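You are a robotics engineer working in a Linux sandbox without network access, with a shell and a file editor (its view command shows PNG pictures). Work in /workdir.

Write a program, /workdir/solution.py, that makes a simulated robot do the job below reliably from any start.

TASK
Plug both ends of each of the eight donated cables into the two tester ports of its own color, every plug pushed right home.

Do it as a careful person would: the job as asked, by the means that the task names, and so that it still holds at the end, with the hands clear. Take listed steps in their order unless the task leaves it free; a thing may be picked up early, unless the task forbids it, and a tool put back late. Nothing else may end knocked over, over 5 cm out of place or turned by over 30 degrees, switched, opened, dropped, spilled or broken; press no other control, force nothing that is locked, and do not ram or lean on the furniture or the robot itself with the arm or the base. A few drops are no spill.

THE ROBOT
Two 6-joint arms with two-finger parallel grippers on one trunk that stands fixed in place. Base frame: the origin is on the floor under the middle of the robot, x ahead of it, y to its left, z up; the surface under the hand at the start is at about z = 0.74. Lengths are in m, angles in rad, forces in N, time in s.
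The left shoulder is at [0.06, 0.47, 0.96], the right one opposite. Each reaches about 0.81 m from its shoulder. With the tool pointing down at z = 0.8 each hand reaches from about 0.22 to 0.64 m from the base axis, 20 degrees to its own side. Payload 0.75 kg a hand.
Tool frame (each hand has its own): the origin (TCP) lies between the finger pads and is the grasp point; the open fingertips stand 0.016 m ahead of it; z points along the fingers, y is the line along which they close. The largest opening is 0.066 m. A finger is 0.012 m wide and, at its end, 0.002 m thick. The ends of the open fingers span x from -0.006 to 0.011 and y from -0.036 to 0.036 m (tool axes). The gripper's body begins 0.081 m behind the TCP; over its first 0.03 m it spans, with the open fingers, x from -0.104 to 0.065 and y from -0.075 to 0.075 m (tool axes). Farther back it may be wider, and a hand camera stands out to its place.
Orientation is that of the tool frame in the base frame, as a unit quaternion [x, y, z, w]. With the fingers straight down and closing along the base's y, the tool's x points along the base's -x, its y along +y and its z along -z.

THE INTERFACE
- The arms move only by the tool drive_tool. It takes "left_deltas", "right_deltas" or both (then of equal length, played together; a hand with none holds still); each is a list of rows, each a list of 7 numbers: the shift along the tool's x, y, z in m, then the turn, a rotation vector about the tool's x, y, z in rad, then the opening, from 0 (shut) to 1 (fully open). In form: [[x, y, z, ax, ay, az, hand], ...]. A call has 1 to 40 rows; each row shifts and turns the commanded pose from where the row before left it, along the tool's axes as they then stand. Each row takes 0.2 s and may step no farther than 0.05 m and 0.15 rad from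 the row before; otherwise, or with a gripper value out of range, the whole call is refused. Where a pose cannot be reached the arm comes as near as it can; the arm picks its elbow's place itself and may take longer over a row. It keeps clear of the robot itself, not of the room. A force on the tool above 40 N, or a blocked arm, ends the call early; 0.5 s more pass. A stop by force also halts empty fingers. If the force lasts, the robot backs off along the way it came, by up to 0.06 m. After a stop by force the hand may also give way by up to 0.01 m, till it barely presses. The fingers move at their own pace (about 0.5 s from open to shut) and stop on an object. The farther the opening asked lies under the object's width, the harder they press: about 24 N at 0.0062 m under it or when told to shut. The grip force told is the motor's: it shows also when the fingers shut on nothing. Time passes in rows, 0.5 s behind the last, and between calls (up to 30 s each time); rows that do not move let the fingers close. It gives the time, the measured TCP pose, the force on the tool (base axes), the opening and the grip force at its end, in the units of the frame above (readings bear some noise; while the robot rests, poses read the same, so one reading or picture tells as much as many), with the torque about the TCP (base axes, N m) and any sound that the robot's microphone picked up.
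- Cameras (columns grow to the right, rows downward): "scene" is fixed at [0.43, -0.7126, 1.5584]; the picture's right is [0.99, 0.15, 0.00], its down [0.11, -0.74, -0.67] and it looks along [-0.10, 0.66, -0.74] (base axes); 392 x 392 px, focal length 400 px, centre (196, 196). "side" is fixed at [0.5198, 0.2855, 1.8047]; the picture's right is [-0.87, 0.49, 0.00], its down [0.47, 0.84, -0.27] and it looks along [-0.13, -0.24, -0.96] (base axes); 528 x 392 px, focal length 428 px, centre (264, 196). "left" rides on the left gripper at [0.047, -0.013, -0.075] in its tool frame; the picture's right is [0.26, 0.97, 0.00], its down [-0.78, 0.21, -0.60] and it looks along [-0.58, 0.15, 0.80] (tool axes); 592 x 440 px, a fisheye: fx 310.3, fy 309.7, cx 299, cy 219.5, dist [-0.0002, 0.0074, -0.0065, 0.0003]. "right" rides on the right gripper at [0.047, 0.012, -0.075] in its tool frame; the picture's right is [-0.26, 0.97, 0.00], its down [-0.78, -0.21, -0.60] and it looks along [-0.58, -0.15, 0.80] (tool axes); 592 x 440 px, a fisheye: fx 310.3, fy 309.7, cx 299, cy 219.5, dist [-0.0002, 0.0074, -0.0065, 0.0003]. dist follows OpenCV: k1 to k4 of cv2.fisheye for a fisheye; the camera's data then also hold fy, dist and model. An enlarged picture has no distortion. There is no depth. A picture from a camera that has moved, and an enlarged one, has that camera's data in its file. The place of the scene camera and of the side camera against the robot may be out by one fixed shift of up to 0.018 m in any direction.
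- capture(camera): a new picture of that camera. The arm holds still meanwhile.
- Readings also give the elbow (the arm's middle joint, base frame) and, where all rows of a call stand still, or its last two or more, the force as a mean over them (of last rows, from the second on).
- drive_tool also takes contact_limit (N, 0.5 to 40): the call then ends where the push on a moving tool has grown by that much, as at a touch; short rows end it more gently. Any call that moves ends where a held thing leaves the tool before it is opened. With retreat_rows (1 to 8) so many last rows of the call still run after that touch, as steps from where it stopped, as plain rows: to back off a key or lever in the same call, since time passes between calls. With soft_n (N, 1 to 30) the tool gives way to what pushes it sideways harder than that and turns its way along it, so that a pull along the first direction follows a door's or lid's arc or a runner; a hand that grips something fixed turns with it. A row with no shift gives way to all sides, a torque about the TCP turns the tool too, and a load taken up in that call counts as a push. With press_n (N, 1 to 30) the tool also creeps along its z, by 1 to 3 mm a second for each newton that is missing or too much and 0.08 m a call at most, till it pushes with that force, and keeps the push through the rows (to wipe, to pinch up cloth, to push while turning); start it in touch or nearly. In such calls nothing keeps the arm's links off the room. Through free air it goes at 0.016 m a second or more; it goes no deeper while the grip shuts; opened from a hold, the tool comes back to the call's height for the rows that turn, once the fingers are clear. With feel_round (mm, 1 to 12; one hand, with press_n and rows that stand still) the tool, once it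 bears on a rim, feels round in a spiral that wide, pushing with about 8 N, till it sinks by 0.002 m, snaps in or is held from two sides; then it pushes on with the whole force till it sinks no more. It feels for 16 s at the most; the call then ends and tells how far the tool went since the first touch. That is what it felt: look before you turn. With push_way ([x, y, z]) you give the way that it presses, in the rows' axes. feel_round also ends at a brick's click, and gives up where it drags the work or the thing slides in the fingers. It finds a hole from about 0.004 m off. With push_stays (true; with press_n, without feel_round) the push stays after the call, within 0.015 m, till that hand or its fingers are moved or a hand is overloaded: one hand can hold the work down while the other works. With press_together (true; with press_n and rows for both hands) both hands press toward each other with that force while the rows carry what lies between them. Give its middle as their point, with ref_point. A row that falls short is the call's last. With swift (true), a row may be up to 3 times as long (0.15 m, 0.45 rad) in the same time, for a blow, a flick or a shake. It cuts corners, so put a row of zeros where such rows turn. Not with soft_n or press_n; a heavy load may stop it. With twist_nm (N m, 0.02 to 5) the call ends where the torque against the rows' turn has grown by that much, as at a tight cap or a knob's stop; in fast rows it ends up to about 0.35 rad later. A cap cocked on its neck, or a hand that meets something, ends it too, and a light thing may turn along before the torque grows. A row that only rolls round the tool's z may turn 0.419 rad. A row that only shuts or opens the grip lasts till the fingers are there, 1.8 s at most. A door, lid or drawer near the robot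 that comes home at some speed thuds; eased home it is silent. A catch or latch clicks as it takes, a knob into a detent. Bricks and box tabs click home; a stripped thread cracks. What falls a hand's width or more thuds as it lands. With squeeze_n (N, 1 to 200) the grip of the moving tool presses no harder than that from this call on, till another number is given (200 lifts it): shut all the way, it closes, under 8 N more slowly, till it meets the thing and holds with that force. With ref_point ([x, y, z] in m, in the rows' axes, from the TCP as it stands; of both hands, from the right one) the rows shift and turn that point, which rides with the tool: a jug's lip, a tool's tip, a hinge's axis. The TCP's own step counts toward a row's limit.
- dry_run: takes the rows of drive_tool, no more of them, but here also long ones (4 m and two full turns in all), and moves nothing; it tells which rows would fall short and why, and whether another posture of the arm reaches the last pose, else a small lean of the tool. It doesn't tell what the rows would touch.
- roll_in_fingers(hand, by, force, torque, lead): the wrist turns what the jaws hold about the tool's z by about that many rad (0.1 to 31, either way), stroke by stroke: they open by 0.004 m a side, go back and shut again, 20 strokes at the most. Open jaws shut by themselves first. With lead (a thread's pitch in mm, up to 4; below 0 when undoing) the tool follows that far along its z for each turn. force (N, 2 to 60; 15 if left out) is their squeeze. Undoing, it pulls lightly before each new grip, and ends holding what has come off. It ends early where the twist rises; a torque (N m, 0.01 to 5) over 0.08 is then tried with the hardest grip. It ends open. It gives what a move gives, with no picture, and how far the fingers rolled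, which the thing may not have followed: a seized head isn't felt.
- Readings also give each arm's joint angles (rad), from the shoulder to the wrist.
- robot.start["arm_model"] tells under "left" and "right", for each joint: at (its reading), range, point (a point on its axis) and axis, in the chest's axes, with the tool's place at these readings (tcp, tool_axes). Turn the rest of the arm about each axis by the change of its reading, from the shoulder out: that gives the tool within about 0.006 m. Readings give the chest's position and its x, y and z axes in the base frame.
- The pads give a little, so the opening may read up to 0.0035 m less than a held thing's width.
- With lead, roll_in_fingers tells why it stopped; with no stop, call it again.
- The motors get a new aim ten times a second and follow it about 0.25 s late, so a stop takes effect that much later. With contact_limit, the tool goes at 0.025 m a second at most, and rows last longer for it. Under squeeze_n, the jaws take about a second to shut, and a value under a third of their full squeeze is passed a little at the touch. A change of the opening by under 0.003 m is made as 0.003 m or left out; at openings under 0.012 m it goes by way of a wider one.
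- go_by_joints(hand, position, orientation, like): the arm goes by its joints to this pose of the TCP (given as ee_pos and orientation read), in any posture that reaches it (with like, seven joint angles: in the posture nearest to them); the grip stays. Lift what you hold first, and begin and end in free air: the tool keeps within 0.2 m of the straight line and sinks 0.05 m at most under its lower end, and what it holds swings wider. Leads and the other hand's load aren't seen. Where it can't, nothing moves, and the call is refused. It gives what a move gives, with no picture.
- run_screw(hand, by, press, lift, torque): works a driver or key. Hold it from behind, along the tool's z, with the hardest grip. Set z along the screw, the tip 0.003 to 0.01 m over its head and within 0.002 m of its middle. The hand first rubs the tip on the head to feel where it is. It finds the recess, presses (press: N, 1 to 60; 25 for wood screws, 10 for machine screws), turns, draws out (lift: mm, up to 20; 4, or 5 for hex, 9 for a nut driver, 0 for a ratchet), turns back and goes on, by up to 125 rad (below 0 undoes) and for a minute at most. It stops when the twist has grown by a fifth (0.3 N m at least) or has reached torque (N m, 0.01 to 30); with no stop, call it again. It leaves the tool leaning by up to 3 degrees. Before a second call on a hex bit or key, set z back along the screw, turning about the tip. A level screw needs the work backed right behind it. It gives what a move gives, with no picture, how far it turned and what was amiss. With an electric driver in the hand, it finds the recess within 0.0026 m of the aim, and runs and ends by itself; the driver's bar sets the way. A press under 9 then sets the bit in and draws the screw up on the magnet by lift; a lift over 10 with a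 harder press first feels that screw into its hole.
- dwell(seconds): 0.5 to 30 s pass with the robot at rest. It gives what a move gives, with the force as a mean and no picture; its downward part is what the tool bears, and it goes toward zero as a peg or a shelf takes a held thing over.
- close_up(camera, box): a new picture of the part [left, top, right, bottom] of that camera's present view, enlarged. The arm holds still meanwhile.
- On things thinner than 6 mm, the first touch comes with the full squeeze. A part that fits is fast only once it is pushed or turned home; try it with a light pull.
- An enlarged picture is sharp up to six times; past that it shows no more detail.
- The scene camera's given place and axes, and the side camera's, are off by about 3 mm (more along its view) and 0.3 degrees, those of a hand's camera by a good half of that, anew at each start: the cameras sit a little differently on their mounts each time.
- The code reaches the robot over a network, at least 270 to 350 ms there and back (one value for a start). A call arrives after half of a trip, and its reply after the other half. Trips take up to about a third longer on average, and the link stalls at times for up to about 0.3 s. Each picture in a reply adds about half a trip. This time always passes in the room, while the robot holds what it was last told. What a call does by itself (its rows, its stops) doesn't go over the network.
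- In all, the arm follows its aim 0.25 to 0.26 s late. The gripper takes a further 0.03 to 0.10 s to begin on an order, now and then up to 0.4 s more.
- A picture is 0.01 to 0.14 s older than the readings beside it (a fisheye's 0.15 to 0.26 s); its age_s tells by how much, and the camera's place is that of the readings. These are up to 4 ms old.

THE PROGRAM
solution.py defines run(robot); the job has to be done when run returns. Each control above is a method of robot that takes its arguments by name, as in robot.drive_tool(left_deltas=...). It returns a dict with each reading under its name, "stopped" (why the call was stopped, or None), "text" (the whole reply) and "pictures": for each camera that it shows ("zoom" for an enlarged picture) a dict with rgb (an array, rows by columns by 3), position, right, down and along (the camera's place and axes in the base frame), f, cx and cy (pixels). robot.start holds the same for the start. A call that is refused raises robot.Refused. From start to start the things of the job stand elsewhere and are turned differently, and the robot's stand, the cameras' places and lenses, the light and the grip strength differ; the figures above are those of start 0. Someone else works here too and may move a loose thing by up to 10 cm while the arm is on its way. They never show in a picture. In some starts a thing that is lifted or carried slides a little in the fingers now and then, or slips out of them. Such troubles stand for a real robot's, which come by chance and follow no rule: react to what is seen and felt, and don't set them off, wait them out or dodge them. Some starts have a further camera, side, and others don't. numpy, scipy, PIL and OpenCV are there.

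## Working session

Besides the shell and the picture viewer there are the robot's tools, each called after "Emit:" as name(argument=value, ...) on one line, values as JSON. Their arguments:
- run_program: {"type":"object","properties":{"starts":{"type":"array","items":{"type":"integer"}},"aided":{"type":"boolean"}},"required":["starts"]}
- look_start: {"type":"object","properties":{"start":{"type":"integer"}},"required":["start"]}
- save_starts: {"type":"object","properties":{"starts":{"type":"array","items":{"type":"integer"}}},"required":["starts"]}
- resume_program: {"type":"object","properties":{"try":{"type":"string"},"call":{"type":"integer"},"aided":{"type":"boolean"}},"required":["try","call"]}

Start 0 reads:
time_s: 0.0
left_ee_pos: [0.2767, 0.0844, 1.0698]
left_orientation: [0.003, 1.0, 0.01, -0.006]
left_force: [-0.8, 1.1, 0.6]
left_torque: [0.01, 0.01, -0.02]
left_width: 0.0659
left_grasp_force: 0.0
left_joint angles: [1.058, 0.318, 0.0, 1.11, 0.002, 1.738, 1.054]
left_elbow: [0.1341, 0.3389, 1.2261]
right_ee_pos: [0.3045, -0.1791, 1.0747]
right_orientation: [-0.003, 1.0, -0.007, -0.007]
right_force: [0.3, 0.4, 0.5]
right_torque: [-0.03, 0.02, 0.0]
right_width: 0.0659
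right_grasp_force: 0.2
right_joint angles: [0.871, 0.086, 0.0, 1.417, 0.002, 1.66, 0.866]
right_elbow: [0.115, -0.405, 1.2538]
chest position: [-0.0001, -0.0, 0.9601]
chest axes: [[1.0, 0.0, 0.0], [0.0, 1.0, 0.0], [0.0, 0.0, 1.0]]
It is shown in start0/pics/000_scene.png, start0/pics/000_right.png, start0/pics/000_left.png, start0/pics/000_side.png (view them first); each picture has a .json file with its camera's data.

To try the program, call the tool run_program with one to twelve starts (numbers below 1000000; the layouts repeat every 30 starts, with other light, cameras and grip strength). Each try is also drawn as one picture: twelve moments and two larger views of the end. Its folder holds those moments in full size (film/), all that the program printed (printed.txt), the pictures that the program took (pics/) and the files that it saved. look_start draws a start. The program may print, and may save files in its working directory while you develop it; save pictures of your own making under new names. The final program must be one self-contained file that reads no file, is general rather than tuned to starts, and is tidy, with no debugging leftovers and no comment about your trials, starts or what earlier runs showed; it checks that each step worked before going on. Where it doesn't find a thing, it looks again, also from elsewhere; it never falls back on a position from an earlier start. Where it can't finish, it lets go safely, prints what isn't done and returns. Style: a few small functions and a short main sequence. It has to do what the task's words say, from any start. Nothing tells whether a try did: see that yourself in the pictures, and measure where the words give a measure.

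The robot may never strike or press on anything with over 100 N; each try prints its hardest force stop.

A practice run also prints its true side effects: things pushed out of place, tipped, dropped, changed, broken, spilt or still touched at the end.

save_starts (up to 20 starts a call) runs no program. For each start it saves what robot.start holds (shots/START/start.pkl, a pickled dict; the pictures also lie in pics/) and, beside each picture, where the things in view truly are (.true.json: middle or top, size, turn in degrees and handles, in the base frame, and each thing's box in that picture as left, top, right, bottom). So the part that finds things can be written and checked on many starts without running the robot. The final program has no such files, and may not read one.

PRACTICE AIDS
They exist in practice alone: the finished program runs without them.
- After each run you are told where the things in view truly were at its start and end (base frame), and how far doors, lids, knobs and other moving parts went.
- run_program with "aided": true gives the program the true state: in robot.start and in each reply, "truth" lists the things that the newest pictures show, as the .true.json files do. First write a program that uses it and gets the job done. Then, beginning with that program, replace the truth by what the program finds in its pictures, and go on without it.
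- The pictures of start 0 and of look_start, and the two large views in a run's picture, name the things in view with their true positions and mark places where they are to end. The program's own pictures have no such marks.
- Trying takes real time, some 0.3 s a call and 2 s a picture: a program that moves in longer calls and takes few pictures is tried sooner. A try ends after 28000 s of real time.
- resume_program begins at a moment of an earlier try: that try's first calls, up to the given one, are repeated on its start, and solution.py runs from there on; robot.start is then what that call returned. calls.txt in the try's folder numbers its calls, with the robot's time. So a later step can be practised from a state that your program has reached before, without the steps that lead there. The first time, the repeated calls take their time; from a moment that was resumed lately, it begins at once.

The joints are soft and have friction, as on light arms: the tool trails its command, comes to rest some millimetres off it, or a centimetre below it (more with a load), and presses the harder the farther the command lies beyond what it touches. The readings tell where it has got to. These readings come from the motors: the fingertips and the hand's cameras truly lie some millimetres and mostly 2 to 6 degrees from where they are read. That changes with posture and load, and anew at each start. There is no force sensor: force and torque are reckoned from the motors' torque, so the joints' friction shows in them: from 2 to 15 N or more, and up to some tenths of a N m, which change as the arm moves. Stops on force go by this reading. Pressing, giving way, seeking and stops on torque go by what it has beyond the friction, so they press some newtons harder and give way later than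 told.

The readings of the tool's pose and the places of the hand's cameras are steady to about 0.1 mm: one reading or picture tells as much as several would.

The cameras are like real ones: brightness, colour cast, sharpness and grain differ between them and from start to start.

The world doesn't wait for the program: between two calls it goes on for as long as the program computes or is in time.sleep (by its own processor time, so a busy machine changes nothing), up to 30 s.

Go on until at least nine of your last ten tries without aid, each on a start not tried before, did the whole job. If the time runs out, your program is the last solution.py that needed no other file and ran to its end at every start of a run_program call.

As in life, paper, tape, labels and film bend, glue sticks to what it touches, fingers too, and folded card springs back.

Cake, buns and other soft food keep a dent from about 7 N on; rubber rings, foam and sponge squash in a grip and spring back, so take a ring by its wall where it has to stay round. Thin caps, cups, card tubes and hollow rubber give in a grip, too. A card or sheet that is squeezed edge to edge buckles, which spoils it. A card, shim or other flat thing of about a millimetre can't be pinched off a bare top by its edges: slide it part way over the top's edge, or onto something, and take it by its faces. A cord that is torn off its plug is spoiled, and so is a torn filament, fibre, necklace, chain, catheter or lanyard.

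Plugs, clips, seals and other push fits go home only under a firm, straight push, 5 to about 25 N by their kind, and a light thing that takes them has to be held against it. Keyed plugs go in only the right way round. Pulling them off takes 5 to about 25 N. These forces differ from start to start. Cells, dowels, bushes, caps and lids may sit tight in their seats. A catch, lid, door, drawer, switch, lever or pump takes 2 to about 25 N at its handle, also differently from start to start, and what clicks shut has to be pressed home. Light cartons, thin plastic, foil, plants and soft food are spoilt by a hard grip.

```bash
cd /workdir; ls -laR . | head -50; nproc; free -g; python3 -c "import numpy, scipy, cv2, PIL; print(numpy.__version__, scipy.__version__, cv2.__version__, PIL.__version__)"; python3 --version
```

```text
.:
total 16
drwxr-xr-x  4 agent agent 4096 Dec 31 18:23 .
drwxr-xr-x 22 root  root  4096 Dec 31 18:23 ..
drwxr-xr-x  2 agent agent 4096 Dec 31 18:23 pics
drwxr-xr-x  3 agent agent 4096 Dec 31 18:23 start0

./pics:
total 8
drwxr-xr-x 2 agent agent 4096 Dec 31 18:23 .
drwxr-xr-x 4 agent agent 4096 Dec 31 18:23 ..

./start0:
total 12
drwxr-xr-x 3 agent agent 4096 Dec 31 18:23 .
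drwxr-xr-x 4 agent agent 4096 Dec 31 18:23 ..
drwxr-xr-x 2 agent agent 4096 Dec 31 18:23 pics

./start0/pics:
total 1136
drwxr-xr-x 2 agent agent   4096 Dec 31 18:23 .
drwxr-xr-x 3 agent agent   4096 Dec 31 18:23 ..
-rw-r--r-- 1 agent agent    272 Jan  1  1970 000_left.json
-rw-r--r-- 1 agent agent 302629 Jan  1  1970 000_left.png
-rw-r--r-- 1 agent agent    277 Jan  1  1970 000_right.json
-rw-r--r-- 1 agent agent 303314 Jan  1  1970 000_right.png
-rw-r--r-- 1 agent agent    195 Jan  1  1970 000_scene.json
-rw-r--r-- 1 agent agent 240449 Jan  1  1970 000_scene.png
-rw-r--r-- 1 agent agent    198 Jan  1  1970 000_side.json
-rw-r--r-- 1 agent agent 284033 Jan  1  1970 000_side.png
2
               total        used        free      shared  buff/cache   available
Mem:               3           0           3           0           0           3
Swap:              0           0           0
2.3.5 1.16.1 4.12.0 12.3.0
Python 3.13.15
```

View /workdir/start0/pics/000_scene.png

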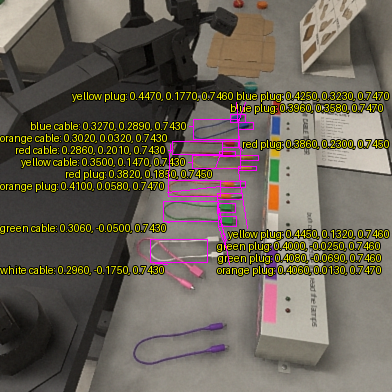

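View /workdir/start0/pics/000_right.png

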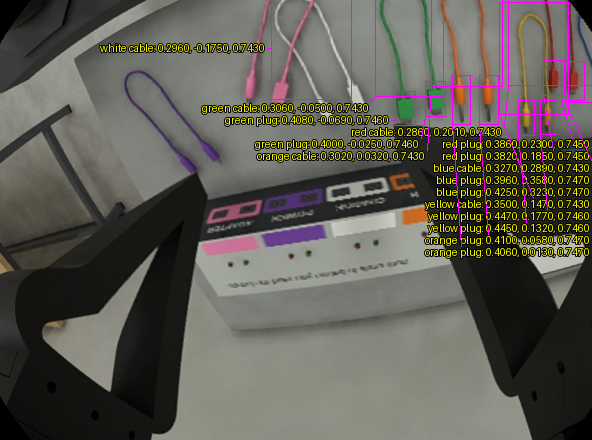

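View /workdir/start0/pics/000_left.png

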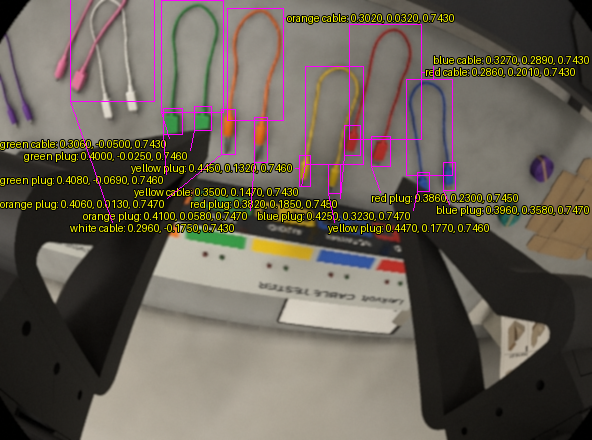

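View /workdir/start0/pics/000_side.png

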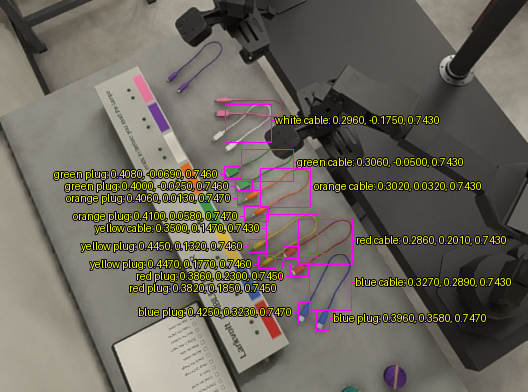

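Emit:
save_starts(starts=[0,1,2,3,4,5,6,7,8,9,10,11,12,13,14,15,16,17,18,19])

```text
shots/0: start.pkl, pics/000_scene.true.json, pics/000_right.true.json, pics/000_left.true.json, pics/000_side.true.json
shots/1: start.pkl, pics/000_scene.true.json, pics/000_right.true.json, pics/000_left.true.json, pics/000_side.true.json
shots/2: start.pkl, pics/000_scene.true.json, pics/000_right.true.json, pics/000_left.true.json, pics/000_side.true.json
shots/3: start.pkl, pics/000_scene.true.json, pics/000_right.true.json, pics/000_left.true.json, pics/000_side.true.json
shots/4: start.pkl, pics/000_scene.true.json, pics/000_right.true.json, pics/000_left.true.json, pics/000_side.true.json
shots/5: start.pkl, pics/000_scene.true.json, pics/000_right.true.json, pics/000_left.true.json, pics/000_side.true.json
shots/6: start.pkl, pics/000_scene.true.json, pics/000_right.true.json, pics/000_left.true.json, pics/000_side.true.json
shots/7: start.pkl, pics/000_scene.true.json, pics/000_right.true.json, pics/000_left.true.json, pics/000_side.true.json
shots/8: start.pkl, pics/000_scene.true.json, pics/000_right.true.json, pics/000_left.true.json, pics/000_side.true.json
shots/9: start.pkl, pics/000_scene.true.json, pics/000_right.true.json, pics/000_left.true.json, pics/000_side.true.json
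shots/10: start.pkl, pics/000_scene.true.json, pics/000_right.true.json, pics/000_left.true.json, pics/000_side.true.json
shots/11: start.pkl, pics/000_scene.true.json, pics/000_right.true.json, pics/000_left.true.json, pics/000_side.true.json
shots/12: start.pkl, pics/000_scene.true.json, pics/000_right.true.json, pics/000_left.true.json, pics/000_side.true.json
shots/13: start.pkl, pics/000_scene.true.json, pics/000_right.true.json, pics/000_left.true.json, pics/000_side.true.json
shots/14: start.pkl, pics/000_scene.true.json, pics/000_right.true.json, pics/000_left.true.json, pics/000_side.true.json
shots/15: start.pkl, pics/000_scene.true.json, pics/000_right.true.json, pics/000_left.true.json, pics/000_side.true.json
shots/16: start.pkl, pics/000_scene.true.json, pics/000_right.true.json, pics/000_left.true.json, pics/000_side.true.json
shots/17: start.pkl, pics/000_scene.true.json, pics/000_right.true.json, pics/000_left.true.json, pics/000_side.true.json
shots/18: start.pkl, pics/000_scene.true.json, pics/000_right.true.json, pics/000_left.true.json, pics/000_side.true.json
shots/19: start.pkl, pics/000_scene.true.json, pics/000_right.true.json, pics/000_left.true.json, pics/000_side.true.json
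```

```bash
cd /workdir; cat start0/pics/*.json; ls -R shots | head -40
```

```text
{"position": [0.2301, 0.0711, 1.145], "right": [-0.252, 0.9675, 0.0231], "down": [0.783, 0.1898, 0.5924], "along": [0.5687, 0.1674, -0.8054], "f": 310.3, "cx": 299.0, "cy": 219.5, "fy": 309.7, "dist": [-0.0002, 0.0074, -0.0065, 0.0003], "model": "fisheye", "age_s": 0.226}{"position": [0.2587, -0.1656, 1.151], "right": [0.2511, 0.9678, -0.0162], "down": [0.7844, -0.1938, 0.5892], "along": [0.5671, -0.1607, -0.8078], "f": 310.3, "cx": 299.0, "cy": 219.5, "fy": 309.7, "dist": [-0.0002, 0.0074, -0.0065, 0.0003], "model": "fisheye", "age_s": 0.192}{"position": [0.43, -0.7126, 1.5584], "right": [0.9883, 0.1527, 0.0], "down": [0.1137, -0.736, -0.6674], "along": [-0.1019, 0.6595, -0.7447], "f": 400.5, "cx": 196.0, "cy": 196.0, "age_s": 0.107}{"position": [0.5198, 0.2855, 1.8047], "right": [-0.8722, 0.4891, 0.0], "down": [0.4704, 0.8388, -0.2741], "along": [-0.1341, -0.2391, -0.9617], "f": 428.0, "cx": 264.0, "cy": 196.0, "age_s": 0.104}shots:
0
1
10
11
12
13
14
15
16
17
18
19
2
3
4
5
6
7
8
9

shots/0:
pics
start.pkl

shots/0/pics:
000_left.json
000_left.png
000_left.true.json
000_right.json
000_right.png
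000_right.true.json
000_scene.json
000_scene.png
000_scene.true.json
000_side.json
000_side.png
000_side.true.json
```

Emit:
save_starts(starts=[20,21,22,23,24,25,26,27,28,29])

```text
shots/20: start.pkl, pics/000_scene.true.json, pics/000_right.true.json, pics/000_left.true.json, pics/000_side.true.json
shots/21: start.pkl, pics/000_scene.true.json, pics/000_right.true.json, pics/000_left.true.json, pics/000_side.true.json
shots/22: start.pkl, pics/000_scene.true.json, pics/000_right.true.json, pics/000_left.true.json, pics/000_side.true.json
shots/23: start.pkl, pics/000_scene.true.json, pics/000_right.true.json, pics/000_left.true.json, pics/000_side.true.json
shots/24: start.pkl, pics/000_scene.true.json, pics/000_right.true.json, pics/000_left.true.json, pics/000_side.true.json
shots/25: start.pkl, pics/000_scene.true.json, pics/000_right.true.json, pics/000_left.true.json, pics/000_side.true.json
shots/26: start.pkl, pics/000_scene.true.json, pics/000_right.true.json, pics/000_left.true.json, pics/000_side.true.json
shots/27: start.pkl, pics/000_scene.true.json, pics/000_right.true.json, pics/000_left.true.json, pics/000_side.true.json
shots/28: start.pkl, pics/000_scene.true.json, pics/000_right.true.json, pics/000_left.true.json, pics/000_side.true.json
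shots/29: start.pkl, pics/000_scene.true.json, pics/000_right.true.json, pics/000_left.true.json, pics/000_side.true.json
```

```bash
cd /workdir; cat shots/0/pics/000_scene.true.json; echo; python3 -c "
import pickle
s=pickle.load(open('shots/0/start.pkl','rb'))
for k,v in s.items():
    if k=='pictures':
        for c,p in v.items(): print(c,{a:(b if a!='rgb' else b.shape) for a,b in p.items()})
    else: print(k,v)
"
```

```text
{"time_s": 0.0, "things": [{"name": "red cable", "centre": [0.286, 0.201, 0.743], "corners": [[0.221, 0.208, 0.742], [0.22, 0.184, 0.742], [0.361, 0.183, 0.745], [0.364, 0.229, 0.745]], "top_z": 0.745, "box": [172, 141, 222, 154]}, {"name": "red plug", "centre": [0.386, 0.23, 0.745], "size": [0.017, 0.011, 0.047], "yaw": -86.0, "tilt": 90, "foot_top_z": [0.74, 0.751], "box": [222, 141, 238, 147]}, {"name": "red plug", "centre": [0.382, 0.185, 0.745], "size": [0.014, 0.01, 0.044], "yaw": -86.0, "tilt": 90, "foot_top_z": [0.74, 0.75], "box": [219, 151, 235, 156]}, {"name": "blue cable", "centre": [0.327, 0.289, 0.743], "corners": [[0.269, 0.275, 0.742], [0.285, 0.246, 0.742], [0.405, 0.311, 0.747], [0.376, 0.346, 0.747]], "top_z": 0.747, "box": [193, 119, 238, 139]}, {"name": "blue plug", "centre": [0.396, 0.358, 0.747], "size": [0.015, 0.014, 0.051], "yaw": -58.0, "tilt": 90, "foot_top_z": [0.74, 0.754], "box": [230, 114, 245, 122]}, {"name": "blue plug", "centre": [0.425, 0.323, 0.747], "size": [0.015, 0.014, 0.051], "yaw": -58.0, "tilt": 90, "foot_top_z": [0.74, 0.754], "box": [238, 122, 253, 129]}, {"name": "yellow cable", "centre": [0.35, 0.147, 0.743], "corners": [[0.295, 0.16, 0.742], [0.294, 0.127, 0.742], [0.421, 0.129, 0.746], [0.423, 0.175, 0.746]], "top_z": 0.746, "box": [192, 155, 240, 168]}, {"name": "yellow plug", "centre": [0.447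, 0.177, 0.746], "size": [0.012, 0.012, 0.052], "yaw": -85.0, "tilt": 90, "foot_top_z": [0.74, 0.753], "box": [240, 155, 258, 160]}, {"name": "yellow plug", "centre": [0.445, 0.132, 0.746], "size": [0.012, 0.012, 0.052], "yaw": -85.0, "tilt": 90, "foot_top_z": [0.74, 0.752], "box": [238, 166, 256, 170]}, {"name": "green cable", "centre": [0.306, -0.05, 0.743], "corners": [[0.249, -0.036, 0.742], [0.249, -0.069, 0.742], [0.386, -0.07, 0.746], [0.379, -0.025, 0.746]], "top_z": 0.746, "box": [163, 201, 218, 221]}, {"name": "green plug", "centre": [0.4, -0.025, 0.746], "size": [0.021, 0.012, 0.047], "yaw": -88.0, "tilt": 90, "foot_top_z": [0.74, 0.752], "box": [217, 203, 235, 212]}, {"name": "green plug", "centre": [0.408, -0.069, 0.746], "size": [0.021, 0.012, 0.047], "yaw": -88.0, "tilt": 90, "foot_top_z": [0.74, 0.752], "box": [218, 216, 236, 226]}, {"name": "orange cable", "centre": [0.302, 0.032, 0.743], "corners": [[0.244, 0.042, 0.742], [0.243, 0.015, 0.742], [0.374, 0.012, 0.747], [0.378, 0.057, 0.747]], "top_z": 0.748, "box": [168, 180, 220, 196]}, {"name": "orange plug", "centre": [0.41, 0.058, 0.747], "size": [0.015, 0.015, 0.068], "yaw": -87.0, "tilt": 90, "foot_top_z": [0.74, 0.755], "box": [220, 181, 245, 187]}, {"name": "orange plug", "centre": [0.406, 0.013, 0.747], "size": [0.015, 0.015, 0.068], "yaw": -87.0, "tilt": 90, "foot_top_z": [0.74, 0.755], "box": [217, 193, 242, 199]}, {"name": "white cable", "centre": [0.296, -0.175, 0.743], "corners": [[0.24, -0.17, 0.742], [0.247, -0.203, 0.742], [0.374, -0.18, 0.745], [0.358, -0.137, 0.745]], "top_z": 0.745, "box": [150, 239, 207, 262]}]}
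stopped None
text time_s: 0.0
left_ee_pos: [0.2767, 0.0844, 1.0698]
left_orientation: [0.003, 1.0, 0.01, -0.006]
left_force: [-0.8, 1.1, 0.6]
left_torque: [0.01, 0.01, -0.02]
left_width: 0.0659
left_grasp_force: 0.0
left_joint angles: [1.058, 0.318, 0.0, 1.11, 0.002, 1.738, 1.054]
left_elbow: [0.1341, 0.3389, 1.2261]
right_ee_pos: [0.3045, -0.1791, 1.0747]
right_orientation: [-0.003, 1.0, -0.007, -0.007]
right_force: [0.3, 0.4, 0.5]
right_torque: [-0.03, 0.02, 0.0]
right_width: 0.0659
right_grasp_force: 0.2
right_joint angles: [0.871, 0.086, 0.0, 1.417, 0.002, 1.66, 0.866]
right_elbow: [0.115, -0.405, 1.2538]
chest position: [-0.0001, -0.0, 0.9601]
chest axes: [[1.0, 0.0, 0.0], [0.0, 1.0, 0.0], [0.0, 0.0, 1.0]]
time_s 0.0
left_ee_pos [0.2767, 0.0844, 1.0698]
left_orientation [0.003, 1.0, 0.01, -0.006]
left_force [-0.8, 1.1, 0.6]
left_torque [0.01, 0.01, -0.02]
left_width 0.0659
left_grasp_force 0.0
left_joint angles [1.058, 0.318, 0.0, 1.11, 0.002, 1.738, 1.054]
left_elbow [0.1341, 0.3389, 1.2261]
right_ee_pos [0.3045, -0.1791, 1.0747]
right_orientation [-0.003, 1.0, -0.007, -0.007]
right_force [0.3, 0.4, 0.5]
right_torque [-0.03, 0.02, 0.0]
right_width 0.0659
right_grasp_force 0.2
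right_joint angles [0.871, 0.086, 0.0, 1.417, 0.002, 1.66, 0.866]
right_elbow [0.115, -0.405, 1.2538]
chest position [-0.0001, -0.0, 0.9601]
chest axes [[1.0, 0.0, 0.0], [0.0, 1.0, 0.0], [0.0, 0.0, 1.0]]
scene {'position': array([ 0.43  , -0.7126,  1.5584]), 'right': array([0.9883, 0.1527, 0.    ]), 'down': array([ 0.1137, -0.736 , -0.6674]), 'along': array([-0.1019,  0.6595, -0.7447]), 'f': 400.5, 'cx': 196.0, 'cy': 196.0, 'age_s': 0.107, 'rgb': (392, 392, 3)}
right {'position': array([ 0.2587, -0.1656,  1.151 ]), 'right': array([ 0.2511,  0.9678, -0.0162]), 'down': array([ 0.7844, -0.1938,  0.5892]), 'along': array([ 0.5671, -0.1607, -0.8078]), 'f': 310.3, 'cx': 299.0, 'cy': 219.5, 'fy': 309.7, 'dist': array([-0.0002,  0.0074, -0.0065,  0.0003]), 'model': 'fisheye', 'age_s': 0.192, 'rgb': (440, 592, 3)}
left {'position': array([0.2301, 0.0711, 1.145 ]), 'right': array([-0.252 ,  0.9675,  0.0231]), 'down': array([0.783 , 0.1898, 0.5924]), 'along': array([ 0.5687,  0.1674, -0.8054]), 'f': 310.3, 'cx': 299.0, 'cy': 219.5, 'fy': 309.7, 'dist': array([-0.0002,  0.0074, -0.0065,  0.0003]), 'model': 'fisheye', 'age_s': 0.226, 'rgb': (440, 592, 3)}
side {'position': array([0.5198, 0.2855, 1.8047]), 'right': array([-0.8722,  0.4891,  0.    ]), 'down': array([ 0.4704,  0.8388, -0.2741]), 'along': array([-0.1341, -0.2391, -0.9617]), 'f': 428.0, 'cx': 264.0, 'cy': 196.0, 'age_s': 0.104, 'rgb': (392, 528, 3)}
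arm_model {'left': {'at': [1.05854, 0.31713, 0.0, 1.10968, 0.00105, 1.73887, 1.05331], 'range': [[-3.05433, 3.05433], [-1.81514, 1.22173], [0.0, 0.0], [0.03491, 3.10669], [-3.05433, 3.05433], [-1.8326, 2.19911], [-3.05433, 3.05433]], 'point': [[0.06, 0.47, -0.048], [0.06, 0.47, 0.0], [0.06, 0.47, 0.0], [0.1336, 0.3392, 0.2665], [0.2306, 0.1666, 0.2952], [0.2791, 0.0804, 0.3095], [0.2778, 0.0825, 0.2048]], 'axis': [[0.0, 0.0, -1.0], [0.8716, 0.4902, 0.0], [0.0, 0.0, 0.0], [0.8716, 0.4902, 0.0], [-0.4851, 0.8626, -0.1435], [0.8717, 0.49, -0.001], [0.0127, -0.0205, 0.9997]], 'slides': [False, False, False, False, False, False, False], 'tcp': [0.2767, 0.0845, 0.1099], 'tool_axes': [[-0.9999, 0.0044, 0.012], [0.0047, 0.9998, 0.0205], [-0.0119, 0.0205, -0.9997]]}, 'right': {'at': [0.8704, 0.08517, 0.0, 1.41703, 0.00192, 1.65963, 0.86516], 'range': [[-3.05433, 3.05433], [-1.81514, 1.22173], [0.0, 0.0], [0.03491, 3.10669], [-3.05433, 3.05433], [-1.8326, 2.19911], [-3.05433, 3.05433]], 'point': [[0.06, -0.47, -0.048], [0.06, -0.47, 0.0], [0.06, -0.47, 0.0], [0.1147, -0.4051, 0.2938], [0.2433, -0.2526, 0.3076], [0.3076, -0.1763, 0.3144], [0.3061, -0.1778, 0.2097]], 'axis': [[0.0, 0.0, 1.0], [-0.7646, 0.6446, 0.0], [0.0, 0.0, 0.0], [-0.7646, 0.6446, 0.0], [0.643, 0.7628, 0.0685], [-0.7646, 0.6445, 0.002], [-0.0145, -0.0142, -0.9998]], 'slides': [False, False, False, False, False, False, False], 'tcp': [0.3048, -0.1791, 0.1147], 'tool_axes': [[-0.9999, -0.0044, 0.0138], [-0.0046, 0.9999, -0.0141], [-0.0137, -0.0142, -0.9998]]}}
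```

```bash
cd /workdir; mkdir -p tools v; cat > tools/mont.py <<'E'
import sys, numpy as np
from PIL import Image
def mont(files,out,cols,scale=1.0,crop=None):
    ims=[Image.open(f).convert('RGB') for f in files]
    if crop: ims=[i.crop(crop) for i in ims]
    ims=[i.resize((int(i.width*scale),int(i.height*scale)),Image.LANCZOS) for i in ims]
    w=max(i.width for i in ims);h=max(i.height for i in ims)
    rows=(len(ims)+cols-1)//cols
    M=Image.new('RGB',(w*cols,h*rows))
    for k,i in enumerate(ims): M.paste(i,((k%cols)*w,(k//cols)*h))
    M.save(out)
if __name__=='__main__':
    mont(sys.argv[4:],sys.argv[1],int(sys.argv[2]),float(sys.argv[3]))
E
python3 tools/mont.py v/a.png 4 1 $(for i in 0 1 2 3 4 5 6 7 8 9 10 11; do echo shots/$i/pics/000_scene.png; done)
python3 tools/mont.py v/b.png 3 1 $(for i in 0 1 2 3 4 5 6 7 8; do echo shots/$i/pics/000_right.png; done)
python3 - <<'E'
import json,glob
for s in range(30):
    names=set()
    for f in glob.glob(f'/workdir/shots/{s}/pics/*.true.json'):
        for t in json.load(open(f))['things']: names.add(t['name'])
    print(s,sorted(names))
E
```

```text
0 ['blue cable', 'blue plug', 'green cable', 'green plug', 'orange cable', 'orange plug', 'red cable', 'red plug', 'white cable', 'yellow cable', 'yellow plug']
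1 ['blue cable', 'blue plug', 'green cable', 'green plug', 'orange cable', 'orange plug', 'red cable', 'red plug', 'white cable', 'yellow cable', 'yellow plug']
2 ['blue cable', 'blue plug', 'green cable', 'green plug', 'orange cable', 'orange plug', 'red cable', 'red plug', 'white cable', 'yellow cable', 'yellow plug']
3 ['blue cable', 'blue plug', 'green cable', 'green plug', 'orange cable', 'orange plug', 'red cable', 'red plug', 'white cable', 'yellow cable', 'yellow plug']
4 ['blue cable', 'blue plug', 'green cable', 'green plug', 'orange cable', 'orange plug', 'red cable', 'red plug', 'white cable', 'yellow cable', 'yellow plug']
5 ['blue cable', 'blue plug', 'green cable', 'green plug', 'orange cable', 'orange plug', 'red cable', 'red plug', 'white cable', 'yellow cable', 'yellow plug']
6 ['blue cable', 'blue plug', 'green cable', 'green plug', 'orange cable', 'orange plug', 'red cable', 'red plug', 'white cable', 'yellow cable', 'yellow plug']
7 ['blue cable', 'blue plug', 'green cable', 'green plug', 'orange cable', 'orange plug', 'red cable', 'red plug', 'white cable', 'yellow cable', 'yellow plug']
8 ['blue cable', 'blue plug', 'green cable', 'green plug', 'orange cable', 'orange plug', 'red cable', 'red plug', 'white cable', 'yellow cable', 'yellow plug']
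9 ['blue cable', 'blue plug', 'green cable', 'green plug', 'orange cable', 'orange plug', 'red cable', 'red plug', 'white cable', 'yellow cable', 'yellow plug']
10 ['blue cable', 'blue plug', 'green cable', 'green plug', 'orange cable', 'orange plug', 'red cable', 'red plug', 'white cable', 'yellow cable', 'yellow plug']
11 ['blue cable', 'blue plug', 'green cable', 'green plug', 'orange cable', 'orange plug', 'red cable', 'red plug', 'white cable', 'yellow cable', 'yellow plug']
12 ['blue cable', 'blue plug', 'green cable', 'green plug', 'orange cable', 'orange plug', 'red cable', 'red plug', 'white cable', 'yellow cable', 'yellow plug']
13 ['blue cable', 'blue plug', 'green cable', 'green plug', 'orange cable', 'orange plug', 'red cable', 'red plug', 'white cable', 'yellow cable', 'yellow plug']
14 ['blue cable', 'blue plug', 'green cable', 'green plug', 'orange cable', 'orange plug', 'red cable', 'red plug', 'white cable', 'yellow cable', 'yellow plug']
15 ['blue cable', 'blue plug', 'green cable', 'green plug', 'orange cable', 'orange plug', 'red cable', 'red plug', 'white cable', 'yellow cable', 'yellow plug']
16 ['blue cable', 'blue plug', 'green cable', 'green plug', 'orange cable', 'orange plug', 'red cable', 'red plug', 'white cable', 'yellow cable', 'yellow plug']
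17 ['blue cable', 'blue plug', 'green cable', 'green plug', 'orange cable', 'orange plug', 'red cable', 'red plug', 'white cable', 'yellow cable', 'yellow plug']
18 ['blue cable', 'blue plug', 'green cable', 'green plug', 'orange cable', 'orange plug', 'red cable', 'red plug', 'white cable', 'yellow cable', 'yellow plug']
19 ['blue cable', 'blue plug', 'green cable', 'green plug', 'orange cable', 'orange plug', 'red cable', 'red plug', 'white cable', 'yellow cable', 'yellow plug']
20 ['blue cable', 'blue plug', 'green cable', 'green plug', 'orange cable', 'orange plug', 'red cable', 'red plug', 'white cable', 'yellow cable', 'yellow plug']
21 ['blue cable', 'blue plug', 'green cable', 'green plug', 'orange cable', 'orange plug', 'red cable', 'red plug', 'white cable', 'yellow cable', 'yellow plug']
22 ['blue cable', 'blue plug', 'green cable', 'green plug', 'orange cable', 'orange plug', 'red cable', 'red plug', 'white cable', 'yellow cable', 'yellow plug']
23 ['blue cable', 'blue plug', 'green cable', 'green plug', 'orange cable', 'orange plug', 'red cable', 'red plug', 'white cable', 'yellow cable', 'yellow plug']
24 ['blue cable', 'blue plug', 'green cable', 'green plug', 'orange cable', 'orange plug', 'red cable', 'red plug', 'white cable', 'yellow cable', 'yellow plug']
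25 ['blue cable', 'blue plug', 'green cable', 'green plug', 'orange cable', 'orange plug', 'red cable', 'red plug', 'white cable', 'yellow cable', 'yellow plug']
26 ['blue cable', 'blue plug', 'green cable', 'green plug', 'orange cable', 'orange plug', 'red cable', 'red plug', 'white cable', 'yellow cable', 'yellow plug']
27 ['blue cable', 'blue plug', 'green cable', 'green plug', 'orange cable', 'orange plug', 'red cable', 'red plug', 'white cable', 'yellow cable', 'yellow plug']
28 ['blue cable', 'blue plug', 'green cable', 'green plug', 'orange cable', 'orange plug', 'red cable', 'red plug', 'white cable', 'yellow cable', 'yellow plug']
29 ['blue cable', 'blue plug', 'green cable', 'green plug', 'orange cable', 'orange plug', 'red cable', 'red plug', 'white cable', 'yellow cable', 'yellow plug']
```

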